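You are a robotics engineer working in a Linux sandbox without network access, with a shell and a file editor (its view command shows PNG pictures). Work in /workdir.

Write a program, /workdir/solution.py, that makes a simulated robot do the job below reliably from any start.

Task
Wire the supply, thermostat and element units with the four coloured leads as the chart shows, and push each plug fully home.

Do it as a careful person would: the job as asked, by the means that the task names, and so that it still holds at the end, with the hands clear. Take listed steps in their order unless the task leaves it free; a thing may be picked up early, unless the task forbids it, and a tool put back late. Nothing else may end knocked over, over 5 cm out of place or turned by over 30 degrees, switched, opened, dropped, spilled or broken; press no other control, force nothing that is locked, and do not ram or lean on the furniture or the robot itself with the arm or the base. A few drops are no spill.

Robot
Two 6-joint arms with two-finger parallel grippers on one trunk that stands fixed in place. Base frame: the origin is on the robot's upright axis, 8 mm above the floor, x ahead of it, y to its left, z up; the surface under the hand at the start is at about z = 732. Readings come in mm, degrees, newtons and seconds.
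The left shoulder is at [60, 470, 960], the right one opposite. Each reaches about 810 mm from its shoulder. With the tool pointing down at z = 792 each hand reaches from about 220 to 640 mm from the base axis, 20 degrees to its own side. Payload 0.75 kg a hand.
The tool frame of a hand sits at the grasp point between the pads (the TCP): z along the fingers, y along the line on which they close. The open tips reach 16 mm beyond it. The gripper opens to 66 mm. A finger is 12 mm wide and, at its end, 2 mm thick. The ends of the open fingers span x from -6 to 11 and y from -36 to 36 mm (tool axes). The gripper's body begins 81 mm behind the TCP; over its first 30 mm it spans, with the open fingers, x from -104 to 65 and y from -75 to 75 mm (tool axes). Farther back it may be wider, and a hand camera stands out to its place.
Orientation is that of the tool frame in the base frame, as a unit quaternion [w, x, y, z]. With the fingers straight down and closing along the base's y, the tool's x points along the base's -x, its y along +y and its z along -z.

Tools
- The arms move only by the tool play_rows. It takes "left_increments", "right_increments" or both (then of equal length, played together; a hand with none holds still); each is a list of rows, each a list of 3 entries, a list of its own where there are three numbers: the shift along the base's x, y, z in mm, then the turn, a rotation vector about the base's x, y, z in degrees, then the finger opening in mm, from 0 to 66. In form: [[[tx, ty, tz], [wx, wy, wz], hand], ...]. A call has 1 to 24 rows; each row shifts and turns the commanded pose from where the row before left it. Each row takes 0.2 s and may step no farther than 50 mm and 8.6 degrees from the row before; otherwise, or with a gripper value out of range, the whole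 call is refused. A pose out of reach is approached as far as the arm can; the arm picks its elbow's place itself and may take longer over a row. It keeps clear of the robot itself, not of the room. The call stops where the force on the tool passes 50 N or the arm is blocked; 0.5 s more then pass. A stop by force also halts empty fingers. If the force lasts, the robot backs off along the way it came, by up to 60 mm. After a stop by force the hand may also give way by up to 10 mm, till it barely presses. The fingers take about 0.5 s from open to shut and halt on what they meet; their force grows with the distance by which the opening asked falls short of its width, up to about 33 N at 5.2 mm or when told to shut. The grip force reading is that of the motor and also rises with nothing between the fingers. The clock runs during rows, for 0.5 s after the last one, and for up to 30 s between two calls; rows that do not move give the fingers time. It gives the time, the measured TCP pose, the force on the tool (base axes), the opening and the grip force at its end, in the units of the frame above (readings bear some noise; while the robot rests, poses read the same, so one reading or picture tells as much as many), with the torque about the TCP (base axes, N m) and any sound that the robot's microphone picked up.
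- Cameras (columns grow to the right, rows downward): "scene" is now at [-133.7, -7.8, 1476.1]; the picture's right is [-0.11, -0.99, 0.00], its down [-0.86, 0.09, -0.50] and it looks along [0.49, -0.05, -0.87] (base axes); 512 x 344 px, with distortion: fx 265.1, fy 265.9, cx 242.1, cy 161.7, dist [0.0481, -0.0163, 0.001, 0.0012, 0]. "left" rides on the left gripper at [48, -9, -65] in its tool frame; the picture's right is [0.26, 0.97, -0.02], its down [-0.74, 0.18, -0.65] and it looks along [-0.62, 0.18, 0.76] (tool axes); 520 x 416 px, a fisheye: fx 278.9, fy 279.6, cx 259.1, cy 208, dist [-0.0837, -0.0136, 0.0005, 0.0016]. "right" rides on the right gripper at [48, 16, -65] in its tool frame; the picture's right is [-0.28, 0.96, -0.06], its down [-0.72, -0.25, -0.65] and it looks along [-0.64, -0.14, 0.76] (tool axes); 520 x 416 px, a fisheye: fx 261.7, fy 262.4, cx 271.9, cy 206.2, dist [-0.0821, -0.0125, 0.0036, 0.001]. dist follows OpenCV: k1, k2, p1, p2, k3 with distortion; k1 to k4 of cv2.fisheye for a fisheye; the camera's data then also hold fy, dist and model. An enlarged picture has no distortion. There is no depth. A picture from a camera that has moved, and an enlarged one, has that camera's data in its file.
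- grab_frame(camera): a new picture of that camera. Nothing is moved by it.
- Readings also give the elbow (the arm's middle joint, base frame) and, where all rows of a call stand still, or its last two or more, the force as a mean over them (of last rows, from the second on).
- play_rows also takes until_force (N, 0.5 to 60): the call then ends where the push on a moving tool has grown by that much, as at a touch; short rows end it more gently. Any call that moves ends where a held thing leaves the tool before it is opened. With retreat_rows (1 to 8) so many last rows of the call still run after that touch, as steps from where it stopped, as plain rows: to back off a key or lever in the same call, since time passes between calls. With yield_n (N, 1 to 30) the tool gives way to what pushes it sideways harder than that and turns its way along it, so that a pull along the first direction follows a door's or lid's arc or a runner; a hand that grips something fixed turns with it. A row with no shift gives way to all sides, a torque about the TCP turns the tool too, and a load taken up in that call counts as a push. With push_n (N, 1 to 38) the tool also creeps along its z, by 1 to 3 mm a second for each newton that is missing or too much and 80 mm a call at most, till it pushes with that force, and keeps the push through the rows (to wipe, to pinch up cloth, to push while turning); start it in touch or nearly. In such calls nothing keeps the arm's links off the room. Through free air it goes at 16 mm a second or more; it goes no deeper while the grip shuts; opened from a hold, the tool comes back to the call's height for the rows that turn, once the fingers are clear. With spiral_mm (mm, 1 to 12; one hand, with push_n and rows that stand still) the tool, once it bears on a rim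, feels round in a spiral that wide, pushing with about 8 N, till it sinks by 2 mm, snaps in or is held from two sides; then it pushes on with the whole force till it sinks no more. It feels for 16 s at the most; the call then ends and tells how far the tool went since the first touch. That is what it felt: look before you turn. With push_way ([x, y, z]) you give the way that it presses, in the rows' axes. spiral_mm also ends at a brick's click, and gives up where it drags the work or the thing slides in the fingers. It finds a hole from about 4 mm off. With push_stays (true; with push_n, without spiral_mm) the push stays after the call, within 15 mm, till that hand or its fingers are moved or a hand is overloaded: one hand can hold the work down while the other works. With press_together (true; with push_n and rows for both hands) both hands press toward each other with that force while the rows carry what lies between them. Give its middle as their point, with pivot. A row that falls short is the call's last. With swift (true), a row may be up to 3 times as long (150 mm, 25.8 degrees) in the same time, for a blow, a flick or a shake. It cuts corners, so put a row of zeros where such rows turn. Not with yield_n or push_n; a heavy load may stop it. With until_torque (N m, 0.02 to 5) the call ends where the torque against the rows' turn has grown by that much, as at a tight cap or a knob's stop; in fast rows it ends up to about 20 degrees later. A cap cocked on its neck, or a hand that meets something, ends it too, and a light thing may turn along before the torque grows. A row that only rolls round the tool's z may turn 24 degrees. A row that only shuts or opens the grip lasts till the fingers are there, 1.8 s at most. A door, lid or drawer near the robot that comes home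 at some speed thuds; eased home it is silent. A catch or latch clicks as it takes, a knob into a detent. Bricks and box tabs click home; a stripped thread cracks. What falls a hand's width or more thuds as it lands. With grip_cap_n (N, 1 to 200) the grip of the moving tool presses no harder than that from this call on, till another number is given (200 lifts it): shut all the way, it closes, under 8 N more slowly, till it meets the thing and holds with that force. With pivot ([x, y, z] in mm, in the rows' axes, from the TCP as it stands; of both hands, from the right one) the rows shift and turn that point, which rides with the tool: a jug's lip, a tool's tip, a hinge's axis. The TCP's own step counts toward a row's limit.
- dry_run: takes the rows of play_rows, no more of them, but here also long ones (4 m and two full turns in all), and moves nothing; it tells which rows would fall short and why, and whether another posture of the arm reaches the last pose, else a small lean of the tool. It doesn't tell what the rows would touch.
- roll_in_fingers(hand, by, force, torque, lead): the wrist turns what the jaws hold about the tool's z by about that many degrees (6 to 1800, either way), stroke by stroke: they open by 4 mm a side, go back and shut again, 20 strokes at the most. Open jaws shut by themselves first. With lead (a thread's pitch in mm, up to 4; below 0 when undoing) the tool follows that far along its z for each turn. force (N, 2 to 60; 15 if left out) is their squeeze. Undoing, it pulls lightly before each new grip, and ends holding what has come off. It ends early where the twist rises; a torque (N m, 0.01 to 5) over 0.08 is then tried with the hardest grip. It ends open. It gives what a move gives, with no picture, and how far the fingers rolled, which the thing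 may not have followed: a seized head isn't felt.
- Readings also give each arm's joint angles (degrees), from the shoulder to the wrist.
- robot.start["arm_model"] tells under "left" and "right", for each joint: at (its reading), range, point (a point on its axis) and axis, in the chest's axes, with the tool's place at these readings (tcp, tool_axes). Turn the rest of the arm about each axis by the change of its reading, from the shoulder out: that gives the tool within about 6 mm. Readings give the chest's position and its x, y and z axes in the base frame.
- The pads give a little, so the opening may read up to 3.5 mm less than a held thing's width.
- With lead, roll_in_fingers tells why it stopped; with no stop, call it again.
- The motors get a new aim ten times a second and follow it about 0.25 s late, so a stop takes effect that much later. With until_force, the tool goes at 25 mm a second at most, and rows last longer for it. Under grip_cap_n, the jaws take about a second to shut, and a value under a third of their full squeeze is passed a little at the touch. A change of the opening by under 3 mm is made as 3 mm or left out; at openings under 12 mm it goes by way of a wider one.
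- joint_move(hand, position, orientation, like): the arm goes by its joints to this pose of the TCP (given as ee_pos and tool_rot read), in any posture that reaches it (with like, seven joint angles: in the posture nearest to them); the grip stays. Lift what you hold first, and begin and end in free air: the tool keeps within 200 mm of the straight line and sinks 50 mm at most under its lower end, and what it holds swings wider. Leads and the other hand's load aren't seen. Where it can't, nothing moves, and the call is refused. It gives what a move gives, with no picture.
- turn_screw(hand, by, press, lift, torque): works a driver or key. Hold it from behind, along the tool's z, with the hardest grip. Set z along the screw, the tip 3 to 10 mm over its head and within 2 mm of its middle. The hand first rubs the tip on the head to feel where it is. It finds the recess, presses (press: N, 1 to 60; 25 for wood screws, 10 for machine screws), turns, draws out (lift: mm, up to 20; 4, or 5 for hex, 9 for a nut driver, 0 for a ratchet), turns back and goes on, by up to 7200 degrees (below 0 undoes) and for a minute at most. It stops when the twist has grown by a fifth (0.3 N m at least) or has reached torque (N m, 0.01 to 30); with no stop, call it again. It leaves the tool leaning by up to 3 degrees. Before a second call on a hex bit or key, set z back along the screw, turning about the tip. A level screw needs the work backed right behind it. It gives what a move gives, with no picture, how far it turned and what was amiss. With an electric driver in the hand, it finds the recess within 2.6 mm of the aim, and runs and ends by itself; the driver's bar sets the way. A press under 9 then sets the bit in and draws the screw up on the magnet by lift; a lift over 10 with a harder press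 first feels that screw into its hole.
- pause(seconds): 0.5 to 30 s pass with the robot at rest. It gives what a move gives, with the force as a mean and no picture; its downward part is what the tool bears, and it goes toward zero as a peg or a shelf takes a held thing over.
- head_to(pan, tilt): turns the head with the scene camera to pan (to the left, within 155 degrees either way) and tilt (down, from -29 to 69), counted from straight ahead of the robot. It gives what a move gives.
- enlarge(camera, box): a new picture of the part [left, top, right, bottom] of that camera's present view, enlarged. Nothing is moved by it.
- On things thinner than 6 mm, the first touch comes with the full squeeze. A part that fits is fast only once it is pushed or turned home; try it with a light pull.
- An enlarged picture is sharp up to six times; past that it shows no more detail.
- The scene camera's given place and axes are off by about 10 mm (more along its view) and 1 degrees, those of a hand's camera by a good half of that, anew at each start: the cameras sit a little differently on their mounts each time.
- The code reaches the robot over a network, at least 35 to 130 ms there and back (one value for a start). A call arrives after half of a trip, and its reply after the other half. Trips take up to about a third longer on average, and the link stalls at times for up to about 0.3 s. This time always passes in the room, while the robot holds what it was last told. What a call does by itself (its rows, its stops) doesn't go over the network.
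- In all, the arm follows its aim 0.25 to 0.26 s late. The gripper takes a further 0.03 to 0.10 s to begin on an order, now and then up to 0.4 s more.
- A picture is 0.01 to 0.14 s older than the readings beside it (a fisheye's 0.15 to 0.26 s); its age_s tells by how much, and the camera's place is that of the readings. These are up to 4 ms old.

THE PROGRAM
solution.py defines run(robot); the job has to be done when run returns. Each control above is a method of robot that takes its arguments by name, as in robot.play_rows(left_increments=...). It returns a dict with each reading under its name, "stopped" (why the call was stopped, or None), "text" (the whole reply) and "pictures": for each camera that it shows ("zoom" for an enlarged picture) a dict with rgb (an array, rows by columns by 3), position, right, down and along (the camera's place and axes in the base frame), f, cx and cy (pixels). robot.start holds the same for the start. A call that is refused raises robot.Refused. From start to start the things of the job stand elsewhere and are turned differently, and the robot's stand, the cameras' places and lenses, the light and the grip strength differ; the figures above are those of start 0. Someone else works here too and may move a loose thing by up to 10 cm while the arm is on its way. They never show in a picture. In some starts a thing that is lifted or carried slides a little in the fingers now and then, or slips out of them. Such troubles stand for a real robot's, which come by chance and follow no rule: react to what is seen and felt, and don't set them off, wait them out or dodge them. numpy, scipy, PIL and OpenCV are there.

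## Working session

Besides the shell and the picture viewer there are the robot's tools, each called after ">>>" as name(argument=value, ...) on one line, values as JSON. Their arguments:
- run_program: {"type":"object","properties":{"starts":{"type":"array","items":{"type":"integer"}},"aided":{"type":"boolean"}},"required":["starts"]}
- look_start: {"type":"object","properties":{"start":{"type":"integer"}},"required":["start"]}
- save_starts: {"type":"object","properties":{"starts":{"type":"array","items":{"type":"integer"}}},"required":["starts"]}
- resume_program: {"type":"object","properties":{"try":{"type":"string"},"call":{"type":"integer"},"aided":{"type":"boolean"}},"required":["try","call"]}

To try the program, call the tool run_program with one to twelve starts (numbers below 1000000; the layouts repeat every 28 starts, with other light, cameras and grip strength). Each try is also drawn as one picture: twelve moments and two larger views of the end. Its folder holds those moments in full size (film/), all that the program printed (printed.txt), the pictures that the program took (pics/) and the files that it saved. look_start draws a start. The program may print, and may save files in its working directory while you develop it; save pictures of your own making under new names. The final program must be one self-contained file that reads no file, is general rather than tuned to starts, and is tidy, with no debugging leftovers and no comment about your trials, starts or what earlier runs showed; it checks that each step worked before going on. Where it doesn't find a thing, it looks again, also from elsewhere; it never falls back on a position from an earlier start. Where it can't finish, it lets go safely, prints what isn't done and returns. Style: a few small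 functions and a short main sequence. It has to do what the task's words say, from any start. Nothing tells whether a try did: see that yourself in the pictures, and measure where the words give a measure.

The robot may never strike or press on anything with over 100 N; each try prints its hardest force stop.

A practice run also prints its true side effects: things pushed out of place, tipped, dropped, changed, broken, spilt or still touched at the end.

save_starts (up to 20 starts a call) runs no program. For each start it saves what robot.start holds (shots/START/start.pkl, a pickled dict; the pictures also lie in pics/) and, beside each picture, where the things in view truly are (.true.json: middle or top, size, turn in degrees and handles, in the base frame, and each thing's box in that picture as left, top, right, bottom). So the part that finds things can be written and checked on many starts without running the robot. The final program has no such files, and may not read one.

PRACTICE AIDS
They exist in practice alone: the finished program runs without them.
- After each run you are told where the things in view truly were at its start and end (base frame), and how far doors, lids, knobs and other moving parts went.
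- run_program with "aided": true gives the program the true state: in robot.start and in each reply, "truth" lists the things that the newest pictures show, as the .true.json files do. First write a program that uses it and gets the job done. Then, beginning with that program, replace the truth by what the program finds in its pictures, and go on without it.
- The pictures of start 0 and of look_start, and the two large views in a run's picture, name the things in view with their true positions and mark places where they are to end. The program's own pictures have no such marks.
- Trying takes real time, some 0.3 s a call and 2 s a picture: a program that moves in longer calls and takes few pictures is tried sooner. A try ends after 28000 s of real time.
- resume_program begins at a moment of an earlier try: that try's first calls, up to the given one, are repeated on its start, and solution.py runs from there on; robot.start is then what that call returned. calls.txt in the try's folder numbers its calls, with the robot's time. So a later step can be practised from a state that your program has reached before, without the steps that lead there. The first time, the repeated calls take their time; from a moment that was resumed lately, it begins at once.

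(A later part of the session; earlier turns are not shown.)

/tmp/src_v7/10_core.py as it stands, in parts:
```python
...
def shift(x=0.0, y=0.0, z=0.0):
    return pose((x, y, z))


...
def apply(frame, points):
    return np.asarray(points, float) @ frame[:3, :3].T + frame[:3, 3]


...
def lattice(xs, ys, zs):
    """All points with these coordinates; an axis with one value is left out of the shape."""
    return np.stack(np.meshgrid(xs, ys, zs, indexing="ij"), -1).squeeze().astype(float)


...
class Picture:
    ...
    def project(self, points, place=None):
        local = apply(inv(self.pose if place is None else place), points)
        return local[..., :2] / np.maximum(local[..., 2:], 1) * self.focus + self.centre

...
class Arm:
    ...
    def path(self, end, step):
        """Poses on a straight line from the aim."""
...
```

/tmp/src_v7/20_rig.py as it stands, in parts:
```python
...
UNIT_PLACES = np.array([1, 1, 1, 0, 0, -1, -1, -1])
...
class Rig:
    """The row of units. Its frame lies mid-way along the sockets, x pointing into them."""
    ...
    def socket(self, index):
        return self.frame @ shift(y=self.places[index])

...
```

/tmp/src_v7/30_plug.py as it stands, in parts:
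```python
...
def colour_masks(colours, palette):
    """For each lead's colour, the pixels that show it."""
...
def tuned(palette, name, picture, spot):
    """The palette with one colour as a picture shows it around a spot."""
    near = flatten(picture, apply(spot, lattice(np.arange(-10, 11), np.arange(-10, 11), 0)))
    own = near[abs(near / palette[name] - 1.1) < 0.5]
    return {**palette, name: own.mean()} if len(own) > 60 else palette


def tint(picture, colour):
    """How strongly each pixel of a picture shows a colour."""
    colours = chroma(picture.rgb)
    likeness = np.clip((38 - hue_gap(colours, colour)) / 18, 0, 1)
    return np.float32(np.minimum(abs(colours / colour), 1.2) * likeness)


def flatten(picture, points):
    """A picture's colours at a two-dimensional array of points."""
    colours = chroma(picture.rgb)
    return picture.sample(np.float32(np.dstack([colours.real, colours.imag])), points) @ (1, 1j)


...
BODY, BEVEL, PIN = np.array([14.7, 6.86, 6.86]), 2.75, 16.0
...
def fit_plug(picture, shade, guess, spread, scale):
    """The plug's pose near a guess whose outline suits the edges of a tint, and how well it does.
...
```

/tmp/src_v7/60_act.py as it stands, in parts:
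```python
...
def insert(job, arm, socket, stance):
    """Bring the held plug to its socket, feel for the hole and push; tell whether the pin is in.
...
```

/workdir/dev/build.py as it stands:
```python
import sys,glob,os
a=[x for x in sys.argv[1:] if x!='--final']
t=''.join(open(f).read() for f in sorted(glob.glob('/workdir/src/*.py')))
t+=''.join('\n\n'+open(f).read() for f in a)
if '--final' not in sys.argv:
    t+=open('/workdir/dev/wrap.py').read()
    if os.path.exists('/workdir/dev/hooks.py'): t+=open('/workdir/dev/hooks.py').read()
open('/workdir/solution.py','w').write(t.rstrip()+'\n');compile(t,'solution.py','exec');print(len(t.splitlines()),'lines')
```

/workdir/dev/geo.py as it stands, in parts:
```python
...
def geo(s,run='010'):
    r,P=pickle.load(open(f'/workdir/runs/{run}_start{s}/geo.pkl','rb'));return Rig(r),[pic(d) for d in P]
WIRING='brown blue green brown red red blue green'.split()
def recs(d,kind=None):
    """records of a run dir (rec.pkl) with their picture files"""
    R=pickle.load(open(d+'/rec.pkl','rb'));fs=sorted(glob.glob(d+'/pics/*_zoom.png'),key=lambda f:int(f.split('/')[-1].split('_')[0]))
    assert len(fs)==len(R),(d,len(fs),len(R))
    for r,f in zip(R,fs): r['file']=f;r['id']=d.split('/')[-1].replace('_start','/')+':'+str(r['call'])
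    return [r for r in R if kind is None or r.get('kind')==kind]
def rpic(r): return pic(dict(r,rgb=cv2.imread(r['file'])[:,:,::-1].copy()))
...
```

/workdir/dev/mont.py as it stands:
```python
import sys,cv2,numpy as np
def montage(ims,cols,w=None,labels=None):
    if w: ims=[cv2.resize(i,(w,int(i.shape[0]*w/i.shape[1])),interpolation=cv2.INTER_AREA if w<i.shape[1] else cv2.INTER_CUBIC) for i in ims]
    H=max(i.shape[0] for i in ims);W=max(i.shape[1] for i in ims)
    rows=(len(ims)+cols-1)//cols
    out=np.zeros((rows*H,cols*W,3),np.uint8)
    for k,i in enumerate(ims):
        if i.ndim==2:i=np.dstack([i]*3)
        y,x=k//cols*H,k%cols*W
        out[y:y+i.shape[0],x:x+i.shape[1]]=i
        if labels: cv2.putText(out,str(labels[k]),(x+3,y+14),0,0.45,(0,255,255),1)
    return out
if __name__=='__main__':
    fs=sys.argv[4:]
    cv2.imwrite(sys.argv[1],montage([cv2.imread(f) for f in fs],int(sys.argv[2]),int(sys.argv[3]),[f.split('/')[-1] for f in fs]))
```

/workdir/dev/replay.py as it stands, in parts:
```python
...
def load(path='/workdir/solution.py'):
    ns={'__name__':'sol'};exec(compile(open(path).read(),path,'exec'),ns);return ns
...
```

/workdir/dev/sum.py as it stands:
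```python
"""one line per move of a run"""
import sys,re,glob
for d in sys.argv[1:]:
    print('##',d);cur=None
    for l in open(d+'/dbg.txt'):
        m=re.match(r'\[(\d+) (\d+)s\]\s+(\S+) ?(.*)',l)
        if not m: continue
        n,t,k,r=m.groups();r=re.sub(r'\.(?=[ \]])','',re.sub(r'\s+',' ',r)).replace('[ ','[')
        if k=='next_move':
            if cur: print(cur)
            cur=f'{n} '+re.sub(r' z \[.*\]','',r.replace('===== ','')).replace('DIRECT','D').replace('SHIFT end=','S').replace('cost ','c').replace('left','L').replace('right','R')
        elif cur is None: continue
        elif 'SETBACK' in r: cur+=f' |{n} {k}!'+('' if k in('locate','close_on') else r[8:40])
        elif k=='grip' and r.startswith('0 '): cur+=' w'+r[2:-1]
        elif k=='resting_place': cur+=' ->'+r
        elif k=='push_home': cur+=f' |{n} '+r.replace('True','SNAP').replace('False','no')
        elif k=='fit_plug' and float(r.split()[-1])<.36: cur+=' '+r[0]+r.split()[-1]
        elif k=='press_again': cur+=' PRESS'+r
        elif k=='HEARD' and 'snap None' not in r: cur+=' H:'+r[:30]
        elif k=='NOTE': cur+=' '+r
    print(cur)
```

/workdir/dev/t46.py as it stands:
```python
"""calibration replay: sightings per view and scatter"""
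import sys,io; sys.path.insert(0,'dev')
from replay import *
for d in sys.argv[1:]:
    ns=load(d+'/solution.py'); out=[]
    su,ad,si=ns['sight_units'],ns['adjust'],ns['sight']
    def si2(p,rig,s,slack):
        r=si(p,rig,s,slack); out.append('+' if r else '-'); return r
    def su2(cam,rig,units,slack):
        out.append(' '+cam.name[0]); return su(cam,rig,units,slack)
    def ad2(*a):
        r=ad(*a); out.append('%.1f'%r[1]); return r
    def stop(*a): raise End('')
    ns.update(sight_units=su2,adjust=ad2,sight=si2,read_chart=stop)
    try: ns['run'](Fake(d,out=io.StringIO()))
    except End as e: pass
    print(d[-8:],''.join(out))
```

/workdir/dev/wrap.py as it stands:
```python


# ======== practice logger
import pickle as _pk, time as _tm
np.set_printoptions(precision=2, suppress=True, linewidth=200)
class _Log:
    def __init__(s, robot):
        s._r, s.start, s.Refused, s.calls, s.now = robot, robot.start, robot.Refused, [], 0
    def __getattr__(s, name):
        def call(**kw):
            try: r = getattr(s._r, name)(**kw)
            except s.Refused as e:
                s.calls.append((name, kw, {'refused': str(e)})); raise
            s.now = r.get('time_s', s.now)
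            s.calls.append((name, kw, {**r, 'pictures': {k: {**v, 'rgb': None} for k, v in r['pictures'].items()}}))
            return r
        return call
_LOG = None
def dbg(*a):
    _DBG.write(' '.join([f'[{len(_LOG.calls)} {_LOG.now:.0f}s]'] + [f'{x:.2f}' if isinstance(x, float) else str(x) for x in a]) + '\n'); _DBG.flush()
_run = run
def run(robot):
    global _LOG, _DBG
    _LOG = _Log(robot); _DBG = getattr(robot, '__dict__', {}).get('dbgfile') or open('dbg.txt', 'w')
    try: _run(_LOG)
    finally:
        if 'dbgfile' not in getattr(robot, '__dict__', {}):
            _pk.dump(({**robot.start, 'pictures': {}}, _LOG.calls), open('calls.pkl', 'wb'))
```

>>> run_program(starts=[130,115,117,140,141,145,151,154,156,158,159,164])

```text
start 130: the program ran to its end; ended at 719 s after 667 calls; force stops 0; side effects: none; picture: runs/050_start130/film.png
truly, at the start (base frame, mm): blue lead middle [236.0, -64.0, 738.0]; blue plug middle [198.0, 157.0, 743.0], turned 87.0 degrees; blue plug middle [255.0, -275.0, 743.0], turned -50.0 degrees; red lead middle [359.0, 40.0, 741.0]; red plug middle [334.0, 182.0, 743.0], turned -121.0 degrees; red plug middle [296.0, -102.0, 743.0], turned -105.0 degrees; green lead middle [307.0, 50.0, 739.0]; green plug middle [252.0, 289.0, 743.0], turned 87.0 degrees; green plug middle [362.0, -190.0, 743.0], turned -137.0 degrees; brown lead middle [444.0, 44.0, 739.0]; brown plug middle [377.0, 210.0, 743.0], turned -65.0 degrees; brown plug middle [381.0, -123.0, 743.0], turned -87.0 degrees
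truly, at the end (base frame, mm): blue lead middle [423.0, 37.0, 778.0]; blue plug middle [479.0, 192.0, 780.0], turned -93.0 degrees; blue plug middle [500.0, -137.0, 780.0], turned -91.0 degrees; red lead middle [406.0, -49.0, 758.0]; red plug middle [491.0, 4.0, 779.0], turned -82.0 degrees; red plug middle [497.0, -94.0, 779.0], turned 95.0 degrees; green lead middle [403.0, -9.0, 756.0]; green plug middle [482.0, 149.0, 779.0], turned -22.0 degrees; green plug middle [503.0, -180.0, 779.0], turned 142.0 degrees; brown lead middle [406.0, 118.0, 767.0]; brown plug middle [476.0, 235.0, 779.0], turned -41.0 degrees; brown plug middle [488.0, 51.0, 780.0], turned -86.0 degrees
All eight plugs are home.

start 115: the program ran to its end; ended at 567 s after 532 calls; force stops 0; side effects: none; picture: runs/050_start115/film.png
truly, at the start (base frame, mm): blue lead middle [260.0, 60.0, 753.0]; blue plug middle [296.0, 301.0, 757.0], turned -72.0 degrees; blue plug middle [257.0, -185.0, 757.0], turned -92.0 degrees; red lead middle [413.0, 125.0, 754.0]; red plug middle [407.0, 291.0, 757.0], turned -142.0 degrees; red plug middle [429.0, -40.0, 757.0], turned -79.0 degrees; green lead middle [345.0, 10.0, 753.0]; green plug middle [356.0, 254.0, 757.0], turned 174.0 degrees; green plug middle [293.0, -228.0, 757.0], turned -121.0 degrees; brown lead middle [399.0, -9.0, 753.0]; brown plug middle [441.0, 173.0, 757.0], turned -103.0 degrees; brown plug middle [376.0, -188.0, 757.0], turned -27.0 degrees; wiring chart middle [707.0, -118.0, 889.0], turned -96.0 degrees
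truly, at the end (base frame, mm): blue lead middle [387.0, 23.0, 777.0]; blue plug middle [502.0, 178.0, 793.0], turned -89.0 degrees; blue plug middle [469.0, -150.0, 793.0], turned 83.0 degrees; red lead middle [393.0, -68.0, 779.0]; red plug middle [483.0, -10.0, 793.0], turned -98.0 degrees; red plug middle [474.0, -107.0, 793.0], turned 84.0 degrees; green lead middle [385.0, -23.0, 768.0]; green plug middle [498.0, 135.0, 793.0], turned -63.0 degrees; green plug middle [465.0, -193.0, 793.0], turned -148.0 degrees; brown lead middle [408.0, 120.0, 771.0]; brown plug middle [507.0, 221.0, 793.0], turned -86.0 degrees; brown plug middle [487.0, 38.0, 793.0], turned 123.0 degrees
All eight plugs are home.

start 117: the program ran to its end; ended at 658 s after 593 calls; force stops 0; side effects: none; picture: runs/050_start117/film.png
truly, at the start (base frame, mm): blue lead middle [226.0, 42.0, 735.0]; blue plug middle [292.0, 259.0, 739.0], turned -137.0 degrees; blue plug middle [237.0, -196.0, 739.0], turned -42.0 degrees; red lead middle [326.0, 139.0, 737.0]; red plug middle [360.0, 295.0, 739.0], turned -64.0 degrees; red plug middle [245.0, -3.0, 739.0], turned 174.0 degrees; green lead middle [301.0, -27.0, 735.0]; green plug middle [340.0, 216.0, 739.0], turned 58.0 degrees; green plug middle [263.0, -271.0, 739.0], turned -125.0 degrees; brown lead middle [352.0, 19.0, 735.0]; brown plug middle [445.0, 179.0, 739.0], turned 171.0 degrees; brown plug middle [309.0, -166.0, 739.0], turned -93.0 degrees
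truly, at the end (base frame, mm): blue lead middle [391.0, -5.0, 755.0]; blue plug middle [490.0, 160.0, 776.0], turned -82.0 degrees; blue plug middle [486.0, -170.0, 776.0], turned -21.0 degrees; red lead middle [441.0, -114.0, 770.0]; red plug middle [489.0, -29.0, 776.0], turned -89.0 degrees; red plug middle [488.0, -126.0, 776.0], turned 153.0 degrees; green lead middle [392.0, -48.0, 751.0]; green plug middle [490.0, 116.0, 776.0], turned 74.0 degrees; green plug middle [487.0, -214.0, 776.0], turned -97.0 degrees; brown lead middle [396.0, 115.0, 753.0]; brown plug middle [491.0, 204.0, 776.0], turned 62.0 degrees; brown plug middle [489.0, 19.0, 776.0], turned 92.0 degrees
All eight plugs are home.

start 140: the program ran to its end; ended at 1439 s after 1344 calls; force stops 12, the hardest at 71 N; side effects: none; picture: runs/050_start140/film.png
truly, at the start (base frame, mm): blue lead middle [293.0, 122.0, 735.0]; blue plug middle [251.0, 346.0, 739.0], turned -64.0 degrees; blue plug middle [246.0, -111.0, 739.0], turned -122.0 degrees; red lead middle [438.0, 188.0, 736.0]; red plug middle [435.0, 352.0, 739.0], turned -46.0 degrees; red plug middle [477.0, 29.0, 739.0], turned -148.0 degrees; green lead middle [356.0, 34.0, 735.0]; green plug middle [359.0, 270.0, 739.0], turned -63.0 degrees; green plug middle [291.0, -189.0, 739.0], turned -72.0 degrees; brown lead middle [415.0, -71.0, 737.0]; brown plug middle [395.0, 96.0, 739.0], turned -81.0 degrees; brown plug middle [536.0, -221.0, 739.0], turned -32.0 degrees
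truly, at the end (base frame, mm): blue lead middle [468.0, 53.0, 757.0]; blue plug middle [493.0, 227.0, 777.0], turned 93.0 degrees; blue plug middle [513.0, -102.0, 777.0], turned 93.0 degrees; red lead middle [425.0, 10.0, 768.0]; red plug middle [504.0, 38.0, 777.0], turned 76.0 degrees; red plug middle [510.0, -57.0, 777.0], turned 94.0 degrees; green lead middle [412.0, 10.0, 752.0]; green plug middle [496.0, 183.0, 777.0], turned 69.0 degrees; green plug middle [516.0, -146.0, 777.0], turned -147.0 degrees; brown lead middle [427.0, 141.0, 762.0]; brown plug middle [490.0, 272.0, 777.0], turned 6.0 degrees; brown plug middle [502.0, 88.0, 777.0], turned 105.0 degrees
Trying again: the fingers did not close on what they should.
Trying again: stopped in row 2 (left hand): the force on the tool passed its limit at 50 N (the readings are from after the stop); the commanded pose is now the measured one.
Trying again: stopped in row 7 (left hand): the force on the tool passed its limit at 50 N (the readings are from after the stop); the commanded pose is now the measured one.
Trying again: stopped in row 3 (left hand): the force on the tool passed its limit at 50 N (the readings are from after the stop); the commanded pose is now the measured one.
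Trying again: stopped in row 6 (left hand): the force on the tool passed its limit at 56 N (the readings are from after the stop); the commanded pose is now the measured one.
Trying again: stopped in row 6 (left hand): the force on the tool passed its limit at 62 N (the readings are from after the stop); the commanded pose is now the measured one.
Trying again: stopped in row 4 (left hand): the force on the tool passed its limit at 68 N (the readings are from after the stop); the commanded pose is now the measured one.
Trying again: stopped in row 5 (left hand): the force on the tool passed its limit at 56 N (the readings are from after the stop); the commanded pose is now the measured one.
Trying again: the left arm fell short.
Trying again: stopped in row 6 (left hand): the force on the tool passed its limit at 60 N (the readings are from after the stop); the commanded pose is now the measured one.
Trying again: the left arm fell short.
Trying again: stopped in row 3 (right hand): the force on the tool passed its limit at 71 N (the readings are from after the stop); the commanded pose is now the measured one.
Trying again: stopped in row 6 (left hand): the force on the tool passed its limit at 59 N (the readings are from after the stop); the commanded pose is now the measured one.
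Trying again: stopped in row 6 (left hand): the force on the tool passed its limit at 59 N (the readings are from after the stop); the commanded pose is now the measured one.
Trying again: stopped in row 4 (left hand): the force on the tool passed its limit at 50 N (the readings are from after the stop); the commanded pose is now the measured one.
All eight plugs are home.

start 141: the program ran to its end; ended at 742 s after 633 calls; force stops 1, the hardest at 50 N; side effects: none; picture: runs/050_start141/film.png
truly, at the start (base frame, mm): blue lead middle [228.0, -90.0, 744.0]; blue plug middle [219.0, 131.0, 748.0], turned -62.0 degrees; blue plug middle [248.0, -326.0, 748.0], turned -128.0 degrees; red lead middle [276.0, 18.0, 745.0]; red plug middle [300.0, 169.0, 748.0], turned -122.0 degrees; red plug middle [329.0, -132.0, 748.0], turned -146.0 degrees; green lead middle [453.0, 1.0, 745.0]; green plug middle [475.0, 238.0, 748.0], turned -115.0 degrees; green plug middle [432.0, -222.0, 748.0], turned -51.0 degrees; brown lead middle [405.0, -153.0, 744.0]; brown plug middle [448.0, 37.0, 748.0], turned -96.0 degrees; brown plug middle [362.0, -343.0, 748.0], turned -95.0 degrees
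truly, at the end (base frame, mm): blue lead middle [408.0, -40.0, 773.0]; blue plug middle [493.0, 111.0, 784.0], turned 88.0 degrees; blue plug middle [479.0, -218.0, 783.0], turned 90.0 degrees; red lead middle [394.0, -126.0, 763.0]; red plug middle [485.0, -77.0, 783.0], turned -42.0 degrees; red plug middle [480.0, -177.0, 783.0], turned -163.0 degrees; green lead middle [406.0, -68.0, 761.0]; green plug middle [491.0, 69.0, 783.0], turned 36.0 degrees; green plug middle [477.0, -260.0, 783.0], turned 104.0 degrees; brown lead middle [396.0, 71.0, 762.0]; brown plug middle [495.0, 153.0, 783.0], turned -4.0 degrees; brown plug middle [487.0, -30.0, 783.0], turned -139.0 degrees; burnt heating element middle [676.0, 513.0, 986.0], turned -92.0 degrees
Trying again: stopped in row 10 (left hand): the force on the tool passed its limit at 50 N (the readings are from after the stop); the commanded pose is now the measured one.
All eight plugs are home.

start 145: the program ran to its end; ended at 661 s after 558 calls; force stops 0; side effects: none; picture: runs/050_start145/film.png
truly, at the start (base frame, mm): blue lead middle [229.0, 48.0, 735.0]; blue plug middle [298.0, 271.0, 739.0], turned -126.0 degrees; blue plug middle [237.0, -194.0, 739.0], turned 26.0 degrees; red lead middle [324.0, 138.0, 737.0]; red plug middle [361.0, 296.0, 739.0], turned -72.0 degrees; red plug middle [244.0, -5.0, 739.0], turned 164.0 degrees; green lead middle [301.0, -27.0, 735.0]; green plug middle [339.0, 216.0, 739.0], turned 53.0 degrees; green plug middle [263.0, -271.0, 739.0], turned -127.0 degrees; brown lead middle [357.0, 17.0, 735.0]; brown plug middle [445.0, 185.0, 739.0], turned 174.0 degrees; brown plug middle [308.0, -167.0, 739.0], turned -92.0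 degrees
truly, at the end (base frame, mm): blue lead middle [391.0, -5.0, 754.0]; blue plug middle [490.0, 160.0, 776.0], turned -42.0 degrees; blue plug middle [487.0, -170.0, 776.0], turned -3.0 degrees; red lead middle [449.0, -124.0, 778.0]; red plug middle [488.0, -29.0, 776.0], turned -89.0 degrees; red plug middle [488.0, -126.0, 776.0], turned -136.0 degrees; green lead middle [392.0, -49.0, 751.0]; green plug middle [490.0, 116.0, 776.0], turned 46.0 degrees; green plug middle [487.0, -214.0, 776.0], turned 101.0 degrees; brown lead middle [396.0, 116.0, 753.0]; brown plug middle [491.0, 204.0, 776.0], turned -80.0 degrees; brown plug middle [489.0, 19.0, 776.0], turned -144.0 degrees
All eight plugs are home.

start 151: the program ran to its end; ended at 632 s after 544 calls; force stops 0; side effects: none; picture: runs/050_start151/film.png
truly, at the start (base frame, mm): blue lead middle [300.0, 14.0, 736.0]; blue plug middle [196.0, 213.0, 740.0], turned -7.0 degrees; blue plug middle [317.0, -218.0, 740.0], turned -93.0 degrees; red lead middle [344.0, -4.0, 736.0]; red plug middle [317.0, 151.0, 740.0], turned -44.0 degrees; red plug middle [276.0, -131.0, 740.0], turned -145.0 degrees; green lead middle [402.0, 27.0, 737.0]; green plug middle [353.0, 255.0, 740.0], turned 38.0 degrees; green plug middle [507.0, -167.0, 740.0], turned 28.0 degrees; brown lead middle [395.0, 115.0, 737.0]; brown plug middle [323.0, 290.0, 740.0], turned -50.0 degrees; brown plug middle [416.0, -64.0, 740.0], turned -108.0 degrees
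truly, at the end (base frame, mm): blue lead middle [432.0, 42.0, 754.0]; blue plug middle [486.0, 189.0, 776.0], turned -131.0 degrees; blue plug middle [514.0, -140.0, 776.0], turned 131.0 degrees; red lead middle [434.0, -29.0, 756.0]; red plug middle [502.0, 0.0, 776.0], turned -87.0 degrees; red plug middle [510.0, -97.0, 776.0], turned 25.0 degrees; green lead middle [422.0, -40.0, 750.0]; green plug middle [489.0, 145.0, 776.0], turned 4.0 degrees; green plug middle [517.0, -183.0, 776.0], turned -101.0 degrees; brown lead middle [400.0, 130.0, 751.0]; brown plug middle [482.0, 232.0, 776.0], turned 72.0 degrees; brown plug middle [498.0, 48.0, 776.0], turned -142.0 degrees
All eight plugs are home.

start 154: the program ran to its end; ended at 583 s after 523 calls; force stops 0; side effects: none; picture: runs/050_start154/film.png
truly, at the start (base frame, mm): blue lead middle [277.0, -1.0, 735.0]; blue plug middle [260.0, 237.0, 738.0], turned -75.0 degrees; blue plug middle [252.0, -227.0, 738.0], turned -63.0 degrees; red lead middle [309.0, 2.0, 736.0]; red plug middle [298.0, 165.0, 738.0], turned -60.0 degrees; red plug middle [268.0, -151.0, 739.0], turned -121.0 degrees; green lead middle [446.0, -52.0, 735.0]; green plug middle [374.0, 157.0, 738.0], turned -157.0 degrees; green plug middle [502.0, -267.0, 738.0], turned -46.0 degrees; brown lead middle [429.0, 75.0, 735.0]; brown plug middle [399.0, 259.0, 738.0], turned -118.0 degrees; brown plug middle [404.0, -116.0, 738.0], turned -59.0 degrees
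truly, at the end (base frame, mm): blue lead middle [406.0, -14.0, 752.0]; blue plug middle [487.0, 153.0, 774.0], turned 77.0 degrees; blue plug middle [506.0, -176.0, 774.0], turned -103.0 degrees; red lead middle [440.0, -100.0, 753.0]; red plug middle [497.0, -35.0, 774.0], turned -72.0 degrees; red plug middle [503.0, -134.0, 774.0], turned -87.0 degrees; green lead middle [404.0, -60.0, 749.0]; green plug middle [488.0, 111.0, 774.0], turned -29.0 degrees; green plug middle [508.0, -218.0, 774.0], turned 132.0 degrees; brown lead middle [396.0, 94.0, 751.0]; brown plug middle [485.0, 195.0, 774.0], turned -56.0 degrees; brown plug middle [495.0, 12.0, 774.0], turned 123.0 degrees; burnt heating element middle [629.0, 571.0, 972.0], turned -87.0 degrees
All eight plugs are home.

start 156: the program ran to its end; ended at 628 s after 576 calls; force stops 0; side effects: none; picture: runs/050_start156/film.png
truly, at the start (base frame, mm): blue lead middle [253.0, 46.0, 736.0]; blue plug middle [288.0, 257.0, 740.0], turned 20.0 degrees; blue plug middle [220.0, -177.0, 740.0], turned -142.0 degrees; red lead middle [335.0, 13.0, 736.0]; red plug middle [337.0, 179.0, 740.0], turned -175.0 degrees; red plug middle [331.0, -152.0, 740.0], turned -171.0 degrees; green lead middle [399.0, -33.0, 736.0]; green plug middle [375.0, 194.0, 740.0], turned -112.0 degrees; green plug middle [410.0, -264.0, 740.0], turned 64.0 degrees; brown lead middle [454.0, -87.0, 736.0]; brown plug middle [474.0, 107.0, 740.0], turned 8.0 degrees; brown plug middle [437.0, -280.0, 740.0], turned -101.0 degrees
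truly, at the end (base frame, mm): blue lead middle [435.0, -71.0, 774.0]; blue plug middle [510.0, 113.0, 776.0], turned -27.0 degrees; blue plug middle [470.0, -215.0, 776.0], turned 13.0 degrees; red lead middle [391.0, -111.0, 763.0]; red plug middle [487.0, -74.0, 776.0], turned -68.0 degrees; red plug middle [476.0, -172.0, 776.0], turned 118.0 degrees; green lead middle [389.0, -83.0, 752.0]; green plug middle [505.0, 70.0, 776.0], turned 20.0 degrees; green plug middle [465.0, -257.0, 776.0], turned 118.0 degrees; brown lead middle [409.0, 82.0, 754.0]; brown plug middle [515.0, 155.0, 776.0], turned 16.0 degrees; brown plug middle [492.0, -27.0, 776.0], turned -96.0 degrees
All eight plugs are home.

start 158: the program ran to its end; ended at 616 s after 556 calls; force stops 0; side effects: none; picture: runs/050_start158/film.png
truly, at the start (base frame, mm): blue lead middle [236.0, -64.0, 739.0]; blue plug middle [198.0, 158.0, 743.0], turned 89.0 degrees; blue plug middle [255.0, -278.0, 743.0], turned -46.0 degrees; red lead middle [358.0, 39.0, 741.0]; red plug middle [334.0, 185.0, 743.0], turned -133.0 degrees; red plug middle [294.0, -103.0, 743.0], turned -110.0 degrees; green lead middle [307.0, 50.0, 739.0]; green plug middle [252.0, 289.0, 743.0], turned 19.0 degrees; green plug middle [362.0, -190.0, 743.0], turned -77.0 degrees; brown lead middle [444.0, 44.0, 739.0]; brown plug middle [377.0, 211.0, 743.0], turned -76.0 degrees; brown plug middle [381.0, -123.0, 743.0], turned -91.0 degrees; wiring chart middle [740.0, 29.0, 860.0], turned -85.0 degrees
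truly, at the end (base frame, mm): blue lead middle [459.0, 46.0, 784.0]; blue plug middle [479.0, 192.0, 780.0], turned 94.0 degrees; blue plug middle [499.0, -137.0, 780.0], turned 98.0 degrees; red lead middle [405.0, -48.0, 759.0]; red plug middle [491.0, 4.0, 779.0], turned -83.0 degrees; red plug middle [496.0, -94.0, 779.0], turned 95.0 degrees; green lead middle [395.0, -22.0, 756.0]; green plug middle [481.0, 149.0, 779.0], turned -48.0 degrees; green plug middle [502.0, -180.0, 779.0], turned 119.0 degrees; brown lead middle [391.0, 152.0, 760.0]; brown plug middle [476.0, 235.0, 779.0], turned -39.0 degrees; brown plug middle [488.0, 52.0, 779.0], turned 121.0 degrees
All eight plugs are home.

start 159: the program ran to its end; ended at 609 s after 557 calls; force stops 1, the hardest at 50 N; side effects: none; picture: runs/050_start159/film.png
truly, at the start (base frame, mm): blue lead middle [251.0, -7.0, 738.0]; blue plug middle [333.0, 208.0, 742.0], turned -94.0 degrees; blue plug middle [300.0, -226.0, 742.0], turned -85.0 degrees; red lead middle [428.0, 61.0, 739.0]; red plug middle [364.0, 196.0, 742.0], turned 43.0 degrees; red plug middle [360.0, -54.0, 742.0], turned 142.0 degrees; green lead middle [490.0, -18.0, 738.0]; green plug middle [496.0, 225.0, 742.0], turned -93.0 degrees; green plug middle [448.0, -257.0, 742.0], turned 45.0 degrees; brown lead middle [450.0, 53.0, 738.0]; brown plug middle [419.0, 230.0, 742.0], turned 4.0 degrees; brown plug middle [403.0, -133.0, 742.0], turned 177.0 degrees
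truly, at the end (base frame, mm): blue lead middle [432.0, -44.0, 755.0]; blue plug middle [524.0, 126.0, 778.0], turned 41.0 degrees; blue plug middle [535.0, -204.0, 777.0], turned 145.0 degrees; red lead middle [451.0, -102.0, 758.0]; red plug middle [531.0, -63.0, 778.0], turned -88.0 degrees; red plug middle [535.0, -161.0, 778.0], turned 91.0 degrees; green lead middle [439.0, -83.0, 753.0]; green plug middle [526.0, 83.0, 777.0], turned 58.0 degrees; green plug middle [538.0, -246.0, 777.0], turned 99.0 degrees; brown lead middle [431.0, 65.0, 755.0]; brown plug middle [522.0, 168.0, 778.0], turned 57.0 degrees; brown plug middle [529.0, -15.0, 777.0], turned -91.0 degrees
All eight plugs are home.

start 164: the program ran to its end; ended at 621 s after 563 calls; force stops 0; side effects: none; picture: runs/050_start164/film.png
truly, at the start (base frame, mm): blue lead middle [260.0, 135.0, 741.0]; blue plug middle [292.0, 360.0, 745.0], turned -26.0 degrees; blue plug middle [291.0, -100.0, 745.0], turned 43.0 degrees; red lead middle [353.0, 182.0, 743.0]; red plug middle [431.0, 324.0, 745.0], turned -39.0 degrees; red plug middle [307.0, 35.0, 746.0], turned -99.0 degrees; green lead middle [371.0, 50.0, 742.0]; green plug middle [323.0, 282.0, 745.0], turned -88.0 degrees; green plug middle [330.0, -151.0, 745.0], turned -90.0 degrees; brown lead middle [467.0, 131.0, 741.0]; brown plug middle [526.0, 316.0, 745.0], turned -117.0 degrees; brown plug middle [430.0, -60.0, 745.0], turned -145.0 degrees
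truly, at the end (base frame, mm): blue lead middle [406.0, 47.0, 762.0]; blue plug middle [514.0, 204.0, 781.0], turned 156.0 degrees; blue plug middle [491.0, -125.0, 781.0], turned 146.0 degrees; red lead middle [413.0, -27.0, 761.0]; red plug middle [501.0, 16.0, 781.0], turned 85.0 degrees; red plug middle [494.0, -82.0, 781.0], turned 87.0 degrees; green lead middle [404.0, 2.0, 756.0]; green plug middle [511.0, 162.0, 781.0], turned -154.0 degrees; green plug middle [488.0, -167.0, 781.0], turned -98.0 degrees; brown lead middle [415.0, 161.0, 757.0]; brown plug middle [516.0, 247.0, 781.0], turned 40.0 degrees; brown plug middle [504.0, 63.0, 781.0], turned 160.0 degrees
All eight plugs are home.
```

```bash
cd /workdir; python3 dev/sum.py runs/050_start140 runs/050_start141 | cut -c1-330 | sed 's/H:None stopped in row/STOP/g'; python3 dev/t46.py runs/050_start130 runs/050_start140 runs/050_start115
```

```text
## runs/050_start140
81 brown 3 R S50 [500 -178 739 -42] c202 w2.5 ->[403 -179 739 -26]
102 red 5 L D [474 38 739 -65] c413 w13.7 w13.3 |138 no [-19.54 -3.59 -1.23] |152 no [-15.24 0.31 -2 ] |166 no [-15.87 -1.49 1.88] |180 no [-15.57 -0.01 0.71] |194 no [-15.34 -0.71 -2.44] |208 no [-14.91 -1.81 -3.45] |222 no [-14.55 -2.73 -1.53] |236 no [-14.54 -3.53 0.27] |251 no [-13.87 -2.33 1.85] |266 no [-14.04 -0.72 1.77] 
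298 red 4 L D [398 181 739 85] c8 w12.8 |333 SNAP [-0.01 -0.16 -0.2 ]
342 brown 0 L D [392 97 739 40] c439 w12.8 |377 SNAP [0.4 -0.44 -0.51]
387 brown 3 L D [382 -47 739 -75] c68 w14.4 w2.1
417 brown 3 L D [382 -50 739 -85] c158 w12.8 l0.33 |444 no [-21.86 -4 -2.15] ->[316 -10 739 -116] STOP 2 (left ha
464 brown 3 L D [340 -5 739 -80] c12 w12.8 |493 no [-13.3 -1.68 -0.48] |514 SNAP [2.76 0.25 -0.1 ]
524 green 7 R D [293 -184 739 -110] c553 w12.8 |557 SNAP [0.04 0.56 -0.45]
567 green 2 L D [359 242 739 90] c0 w12.8 |600 SNAP [0.53 -0.46 0.23]
610 blue 1 L D [255 344 739 125] c668 w12.9 |637 no [-14.94 -1.27 -0.41] |658 SNAP [0.37 0.2 -0 ]
668 blue 6 L S38? [256 204 739 -170] c187 w1.2
696 blue 6 L S0 [289 195 739 105] c214 w12.8 ->[307 130 739 94] s0.30 w15.0 |747 no [1.89 0.92 -0.03] PRESS3 s0.32 w13.0 |783 no [5.39 -0.39 -1.26] PRESS3 w13.2 |820 no [3 0.63 -0.77] PRESS3 s0.27
830 blue 6 R D [308 121 739 140] c30 w13.0 |865 SNAP [1.22 0.38 -1.18]
875 brown 3 L S38? [461 85 739 3] c218 w2.5 ->[324 171 739 -25] STOP 7 (left ha |887 carry!stopped in row 7 (left hand): th
897 brown 3 L S74? [422 93 739 -13] c276 w0.0 ->[377 295 739 -59] STOP 3 (left ha |910 carry!stopped in row 3 (left hand): th
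919 brown 3 L S110? [390 125 739 -37] c340 w1.6 ->[355 314 739 -58] STOP 6 (left ha |933 carry!stopped in row 6 (left hand): th
942 brown 3 L S146? [375 139 739 -50] c398 w1.3 ->[318 271 739 -71] STOP 6 (left ha |956 carry!stopped in row 6 (left hand): th
966 brown 3 L S122? [401 121 739 -27] c530 w1.1 ->[318 271 739 -71] STOP 4 (left ha |980 carry!stopped in row 4 (left hand): th
989 brown 3 L S146? [376 137 739 -50] c588 w0.8 ->[318 271 739 -71] STOP 5 (left ha |1003 carry!stopped in row 5 (left hand): th
1013 brown 3 L S98? [406 116 739 -20] c598 w0.0 ->[377 295 739 -59]
1037 brown 3 L S122? [382 121 739 -33] c656 w1.6 ->[355 314 739 -57] STOP 6 (left ha |1051 carry!stopped in row 6 (left hand): th
1061 brown 3 L S999? [516 136 739 4] c727 w0.0
1121 brown 3 R S999? [525 -9 739 4] c794 STOP 3 (right h |1124 close_on!
1133 brown 3 L S122? [383 116 739 -33] c880 w1.2 ->[377 295 739 -59] STOP 6 (left ha |1147 carry!stopped in row 6 (left hand): th
1156 brown 3 L S158? [376 137 739 -55] c944 w0.0 ->[317 291 739 -71] STOP 6 (left ha |1170 carry!stopped in row 6 (left hand): th
1179 brown 3 L S98? [406 116 739 -28] c948 w0.0 ->[377 295 739 -59]
1203 brown 3 L S122? [385 123 739 -33] c1116 w0.0 ->[319 251 739 -69]
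1227 brown 3 L S74? [431 102 739 -11] c906 w1.6 ->[377 295 739 -59] STOP 4 (left ha |1240 carry!stopped in row 4 (left hand): th H:pop None
1250 brown 3 L D [483 80 739 -10] c48 l0.31 w17.1 w12.8 ->[347 133 739 4] s0.35
1288 brown 3 L D [385 201 739 55] c0 w13.0 |1315 no [-17.08 -0.84 -0.27] |1336 SNAP [1.55 0.47 -0.4 ] s0.34
## runs/050_start141
77 brown 0 R S0 [442 31 745 75] c200 w12.0 ->[371 34 745 58]
98 green 2 L S38 [478 196 745 98] c233 w2.2 ->[397 160 745 58]
119 green 7 R D [422 -252 745 -85] c433 w12.0 |154 SNAP [0.84 0.42 -0.66]
162 green 2 L D [399 160 745 85] c0 w11.9 |195 SNAP [-0.32 0.38 0.13]
204 brown 0 L D [371 28 745 60] c526 w11.9 STOP 10 (left h |218 carry!stopped in row 10 (left hand): t
227 brown 0 L D [397 99 745 25] c452 w11.9 |260 SNAP [0.58 -0.23 -0.08]
269 brown 3 L S38 [340 -99 745 -80] c178 w2.2 ->[329 -32 745 -62]
292 brown 3 R D [344 -62 745 -65] c0 w11.9 |328 SNAP [0.52 0.48 -0.48]
338 red 5 R D [322 -124 745 -65] c557 w11.9 |365 no [-14.77 2.37 -2.74] |379 no [-13.59 0.26 -0.14] |401 SNAP [-0.08 -0.18 0.45]
411 red 4 R D [308 44 745 90] c0 w11.9 |447 SNAP [0.43 0.87 -0.47]
457 blue 6 R S38 [248 -282 745 -91] c858 w2.4 ->[319 -267 745 -92]
481 blue 6 R D [305 -297 745 -125] c605 w12.0 |508 no [-13.87 -0.4 -2.77] |530 SNAP [0.67 -0.7 0.07]
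540 blue 1 R S38? [248 -195 745 178] c187 w1.5
568 blue 1 L S62 [263 -102 745 -126] c223 w1.7 ->[319 -51 745 -122] s0.35
592 blue 1 L D [259 -100 745 -120] c117 w11.9 |625 SNAP [0.61 0.05 0.65]
start130  s+++ l+0.1 l++0.1 l++0.1 l+++++0.1 l-++++0.2 l+++0.2 l+++++0.2 l+++--0.3 l+++0.3 l+++0.3 l+++0.3 l++0.3 r+0.3 r++0.3 r++0.4 r+++++0.4 r+++++0.6 r+++0.6 r+++++0.6 r-++--0.9 r+++0.9 r-++0.9 r-++1.0 r----+1.0
start140  s+++ l+0.1 l+-0.1 l++0.1 l+++++0.1 l+++++0.2 l+++0.3 l+++++0.3 l+++--0.4 l+++++0.6 l+++++0.8 l+++--0.8 l++0.9 r+0.9 r++0.8 r++0.9 r++0.9 r+++++0.9 r+++0.9 r+++++0.9 r+++--1.0 r+++++1.0 r-++++0.9 r-++1.0 r++1.0
start115  s+++ l+0.1 l++0.1 l++0.2 l++0.2 l+++++0.3 l+++0.3 l+++++0.5 l++---0.5 l+++0.6 l++-0.7 l++-0.7 l+-0.7 r+0.7 r++0.7 r+0.7 r+++++0.7 r+++++0.8 r+++0.8 r+++++0.8 r+++--0.8 r+++0.8 r-++0.9 r-++0.9 r--+++0.9
```

```bash
cd /workdir && grep "fit_plug scene" runs/050_start140/dbg.txt | awk '$NF<0.385' | cut -c1-100 | head -24; python3 - <<'E'
import sys; sys.path.insert(0,'/workdir/dev')
import geo,cv2,numpy as np
rs=[r for r in geo.recs('runs/050_start140','check_sockets') if 515<r['call']<900][::3]
im=[]
for r in rs:
    a=geo.rpic(r).rgb[:,:,::-1]; a=cv2.resize(a,(370,300)); cv2.putText(a,str(r['call']),(5,15),0,.5,(0,255,255)); im.append(a)
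im+= [0*im[0]]*(12-len(im))
cv2.imwrite('view/m.png',np.vstack([np.hstack(im[i:i+4]) for i in (0,4,8)]))
E
```

```text
[296 303s] fit_plug scene [ 0.07  0.35  0.02 18.71 -0.13  0.07] 0.38
[340 351s] fit_plug scene [ 2.8   0.08  0.   18.79 -0.39  0.16] 0.38
[385 395s] fit_plug scene [ 2.68  0.07 -0.   19.59 -0.42  0.2 ] 0.38
[415 429s] fit_plug scene [-0.56  0.26 -0.01 19.94 -0.15  0.2 ] 0.38
[692 741s] fit_plug scene [ 0.75  0.15  0.01  3.57 -0.19 -0.08] 0.37
[716 774s] fit_plug scene [-2.66  0.23 -0.    3.55  0.44  0.05] 0.30
[753 811s] fit_plug scene [ -0.71  -0.29  -0.01 -10.2    0.28  -0.36] 0.32
[789 848s] fit_plug scene [ -0.91  -0.05  -0.01 -10.83   0.25   0.35] 0.37
[826 884s] fit_plug scene [ -2.82  -0.09  -0.01 -10.86   0.55   0.06] 0.27
[871 933s] fit_plug scene [ 0.08  0.    0.02  1.29 -0.89 -0.31] 0.37
[893 957s] fit_plug scene [ 2.69  0.    0.01  0.61  0.14 -0.03] 0.38
[1118 1190s] fit_plug scene [ 0.48 -0.18  0.01 22.13 -0.36 -0.65] 0.36
[1130 1210s] fit_plug scene [ 0.53 -0.3  -0.01 21.55 -0.3  -1.05] 0.36
[1153 1235s] fit_plug scene [ 0.41 -0.35  0.01 21.27 -0.32 -0.95] 0.37
[1176 1261s] fit_plug scene [ 0.49 -0.63 -0.05 16.33 -0.26 -1.37] 0.37
[1200 1289s] fit_plug scene [ 0.45 -0.28  0.01 22.21 -0.37 -0.44] 0.37
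[1224 1317s] fit_plug scene [ 0.35 -0.48 -0.03 20.73 -0.42 -0.99] 0.36
[1247 1342s] fit_plug scene [ 0.43 -0.47 -0.02 20.78 -0.2  -0.86] 0.37
[1285 1384s] fit_plug scene [ 1.1  -0.   -0.    3.77 -0.28 -0.77] 0.35
[1343 1439s] fit_plug scene [ 0.03 -0.19  0.    4.53 -0.12 -0.63] 0.34
```

View /workdir/view/m.png

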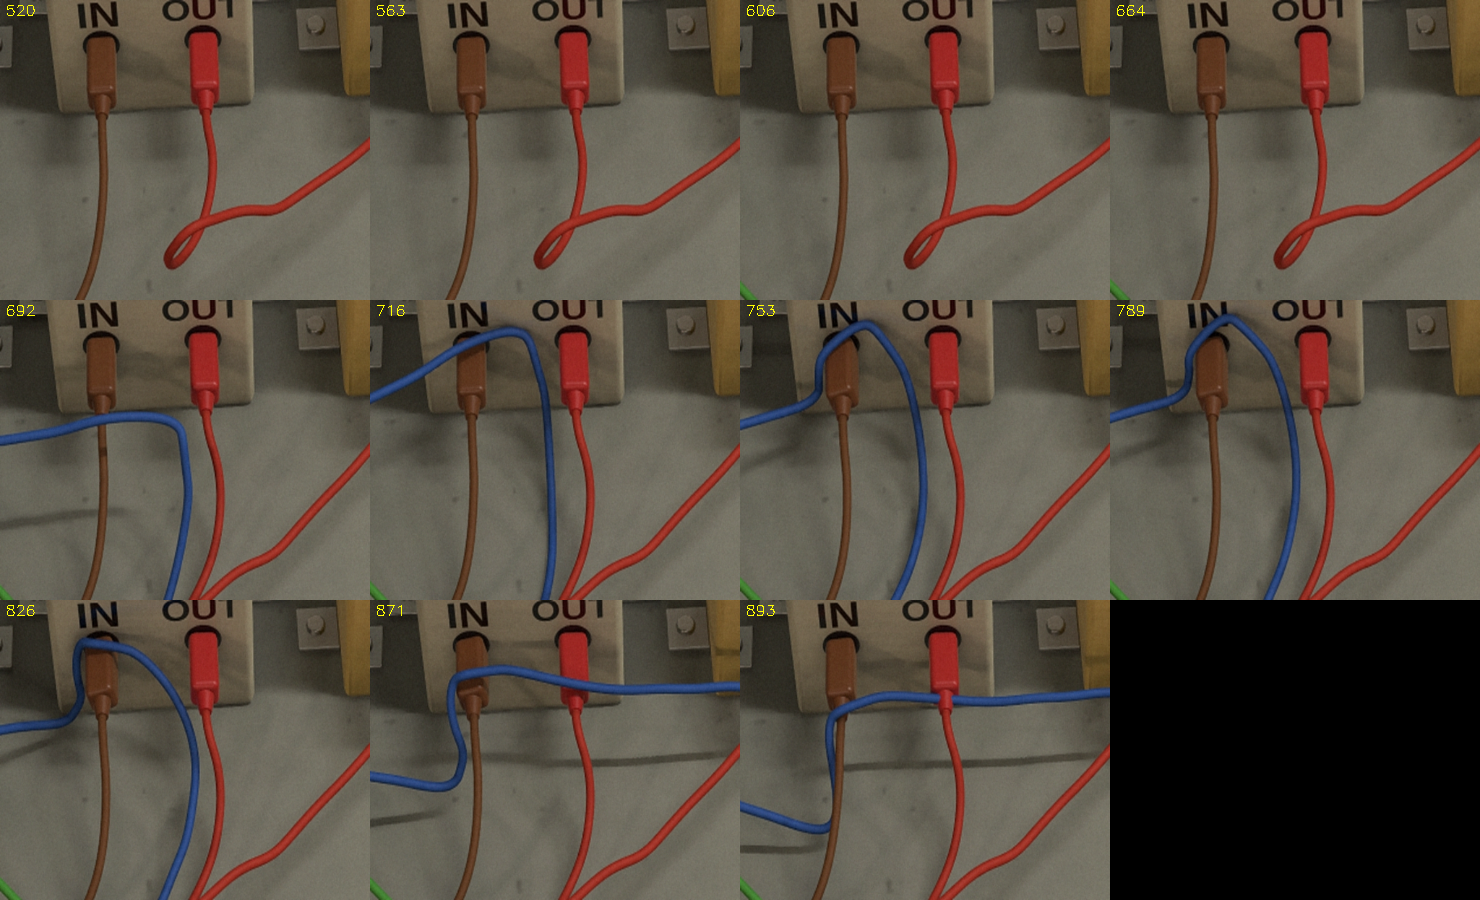

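```bash
cd /workdir; cat > dev/t50.py <<'E'
"""socket check statistics"""
import sys,pickle; sys.path.insert(0,'dev')
import geo
from replay import load
ns=load(); globals().update({k:v for k,v in ns.items() if not k.startswith('__')})
W='brown blue green brown red red blue green'.split(); out=[]
for d in sys.argv[2:]:
    rs=geo.recs(d,'check_sockets')
    for n,r in enumerate(rs):
        if '140' not in d and n%5 and n<len(rs)-3: continue
        p=geo.rpic(r); rig=Rig(r['rig']); c=np.array(p.rgb.shape[1::-1])/2
        u=UNIT_PLACES[abs(p.project(rig.points)[:,0]-c[0]).argmin()]
        for s in np.flatnonzero(UNIT_PLACES==u):
            home=rig.socket(s)@shift(-BODY[0]*rig.scale)
            m=colour_masks(flatten(p,apply(home,lattice(range(-17,18),range(-6,7),0))),r['palette'])
            own=m.pop(W[s]).mean(); oth=sum(m.values()).mean()
            pl,ma=fit_plug(p,tint(p,tuned(r['palette'],W[s],p,home)[W[s]]),home,np.array((5,.4,.2,22,1,1.)),rig.scale)
            out.append((d[5:].replace('_start','/'),r['call'],int(s),s in r['filled'],round(float(own),2),round(float(oth),2),round(float(ma),2),round(float((home-pl)[:3,3]@rig.way),1)))
pickle.dump(out,open(sys.argv[1],'wb'))
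E
(OMP_NUM_THREADS=1 python3 dev/t50.py /tmp/a.pkl runs/050_start* &  OMP_NUM_THREADS=1 python3 dev/t50.py /tmp/b.pkl runs/042_start* runs/041_start{57,69,83} ; wait); python3 - <<'E'
import pickle,numpy as np
o=pickle.load(open('/tmp/a.pkl','rb'))+pickle.load(open('/tmp/b.pkl','rb'))
for f in (True,False):
    x=[r for r in o if r[3]==f and not (r[0]=='050/140' and r[2]==3 and 830<r[1]<1240)]; v=np.array([r[4:] for r in x]); print(f,len(x)); print(np.percentile(v,[0,1,5,50,95,99,100],axis=0).T.round(2))
    if f:
        for k,sg in ((4,1),(5,-1),(6,1),(7,-1)): print(k,*sorted(x,key=lambda r:sg*r[k])[:5],sep='\n  ')
    else:
        for k in (4,6): print(k,*sorted(x,key=lambda r:-r[k])[:4],sep='\n  ')
E
```

```text
Traceback (most recent call last):
  File "/workdir/dev/t50.py", line 17, in <module>
    pl,ma=fit_plug(p,tint(p,tuned(r['palette'],W[s],p,home)[W[s]]),home,np.array((5,.4,.2,22,1,1.)),rig.scale)
          ~~~~~~~~^^^^^^^^^^^^^^^^^^^^^^^^^^^^^^^^^^^^^^^^^^^^^^^^^^^^^^^^^^^^^^^^^^^^^^^^^^^^^^^^^^^^^^^^^^^^
  File "/workdir/solution.py", line 1334, in g
    m = show(r, *a, **k)
  File "/workdir/solution.py", line 1344, in <lambda>
    _hook('fit_plug', lambda r, p, shade, guess, *a: (p.camera.name, difference(inv(guess) @ r[0], pose()), float(r[1])))
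                                                      ^^^^^^^^
AttributeError: 'Picture' object has no attribute 'camera'
Traceback (most recent call last):
  File "/workdir/dev/t50.py", line 17, in <module>
    pl,ma=fit_plug(p,tint(p,tuned(r['palette'],W[s],p,home)[W[s]]),home,np.array((5,.4,.2,22,1,1.)),rig.scale)
          ~~~~~~~~^^^^^^^^^^^^^^^^^^^^^^^^^^^^^^^^^^^^^^^^^^^^^^^^^^^^^^^^^^^^^^^^^^^^^^^^^^^^^^^^^^^^^^^^^^^^
  File "/workdir/solution.py", line 1334, in g
    m = show(r, *a, **k)
  File "/workdir/solution.py", line 1344, in <lambda>
    _hook('fit_plug', lambda r, p, shade, guess, *a: (p.camera.name, difference(inv(guess) @ r[0], pose()), float(r[1])))
                                                      ^^^^^^^^
AttributeError: 'Picture' object has no attribute 'camera'
Traceback (most recent call last):
  File "<stdin>", line 2, in <module>
FileNotFoundError: [Errno 2] No such file or directory: '/tmp/a.pkl'
```

```bash
cd /workdir && python3 dev/build.py --final; cat > dev/t51.py <<'E'
import pickle,numpy as np
o=pickle.load(open('/tmp/a.pkl','rb'))+pickle.load(open('/tmp/b.pkl','rb'))
for f in (True,False):
    x=[r for r in o if r[3]==f and not (r[0]=='050/140' and r[2]==3 and 830<r[1]<1240)]; v=np.array([r[4:] for r in x]); print(f,len(x)); print(np.percentile(v,[0,1,5,50,95,99,100],axis=0).T.round(2))
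    if f:
        for k,sg in ((4,1),(5,-1),(6,1),(7,-1)): print(k,*sorted(x,key=lambda r:sg*r[k])[:5],sep='\n  ')
    else:
        for k in (4,6): print(k,*sorted(x,key=lambda r:-r[k])[:4],sep='\n  ')
E
(OMP_NUM_THREADS=1 python3 dev/t50.py /tmp/a.pkl runs/050_start* &  OMP_NUM_THREADS=1 python3 dev/t50.py /tmp/b.pkl runs/042_start* runs/041_start{57,69,83} ; wait); python3 dev/t51.py
```

```text
1297 lines
True 625
[[ 0.78  0.84  0.93  0.99  1.    1.    1.  ]
 [ 0.    0.    0.    0.    0.01  0.12  0.17]
 [ 0.27  0.34  0.37  0.43  0.46  0.47  0.49]
 [-3.   -2.48 -1.2  -0.7   0.7   0.9   2.8 ]]
4
  ('050/158', 554, 3, True, 0.78, 0.17, 0.38, -0.7)
  ('041/57', 572, 5, True, 0.78, 0.16, 0.36, -0.6)
  ('042/102', 550, 4, True, 0.81, 0.13, 0.34, -1.1)
  ('050/140', 826, 3, True, 0.82, 0.15, 0.27, 2.8)
  ('050/158', 482, 4, True, 0.82, 0.13, 0.35, -0.5)
5
  ('050/158', 554, 3, True, 0.78, 0.17, 0.38, -0.7)
  ('041/57', 572, 5, True, 0.78, 0.16, 0.36, -0.6)
  ('050/140', 826, 3, True, 0.82, 0.15, 0.27, 2.8)
  ('050/158', 482, 4, True, 0.82, 0.13, 0.35, -0.5)
  ('050/158', 554, 4, True, 0.82, 0.13, 0.36, -0.5)
6
  ('050/140', 826, 3, True, 0.82, 0.15, 0.27, 2.8)
  ('050/140', 716, 3, True, 0.86, 0.12, 0.3, 2.7)
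  ('042/107', 556, 4, True, 1.0, 0.0, 0.31, -1.8)
  ('042/107', 694, 4, True, 1.0, 0.0, 0.31, -1.9)
  ('050/140', 753, 3, True, 0.91, 0.07, 0.32, 0.7)
7
  ('050/140', 826, 3, True, 0.82, 0.15, 0.27, 2.8)
  ('050/140', 716, 3, True, 0.86, 0.12, 0.3, 2.7)
  ('050/158', 344, 5, True, 0.99, 0.0, 0.37, 1.2)
  ('050/158', 508, 5, True, 0.99, 0.0, 0.39, 1.1)
  ('050/140', 608, 5, True, 1.0, 0.0, 0.42, 0.9)
False 191
[[ 0.000e+00  0.000e+00  0.000e+00  0.000e+00  0.000e+00  0.000e+00
   1.000e-02]
 [ 0.000e+00  0.000e+00  0.000e+00  0.000e+00  7.400e-01  7.400e-01
   7.400e-01]
 [ 0.000e+00  0.000e+00  0.000e+00  1.000e-02  3.000e-02  3.000e-02
   4.000e-02]
 [-3.500e+00 -3.220e+00 -2.600e+00 -1.300e+00  1.050e+01  1.151e+01
   1.190e+01]]
4
  ('042/102', 331, 3, False, 0.01, 0.0, 0.02, 3.8)
  ('050/115', 118, 1, False, 0.0, 0.0, 0.02, -1.8)
  ('050/115', 118, 2, False, 0.0, 0.0, -0.0, -0.0)
  ('050/115', 208, 6, False, 0.0, 0.73, 0.01, -1.3)
6
  ('050/164', 144, 1, False, 0.0, 0.0, 0.04, -3.5)
  ('050/164', 370, 1, False, 0.0, 0.0, 0.04, -3.4)
  ('050/130', 364, 3, False, 0.0, 0.0, 0.03, 10.2)
  ('050/140', 383, 3, False, 0.0, 0.0, 0.03, 11.4)
```

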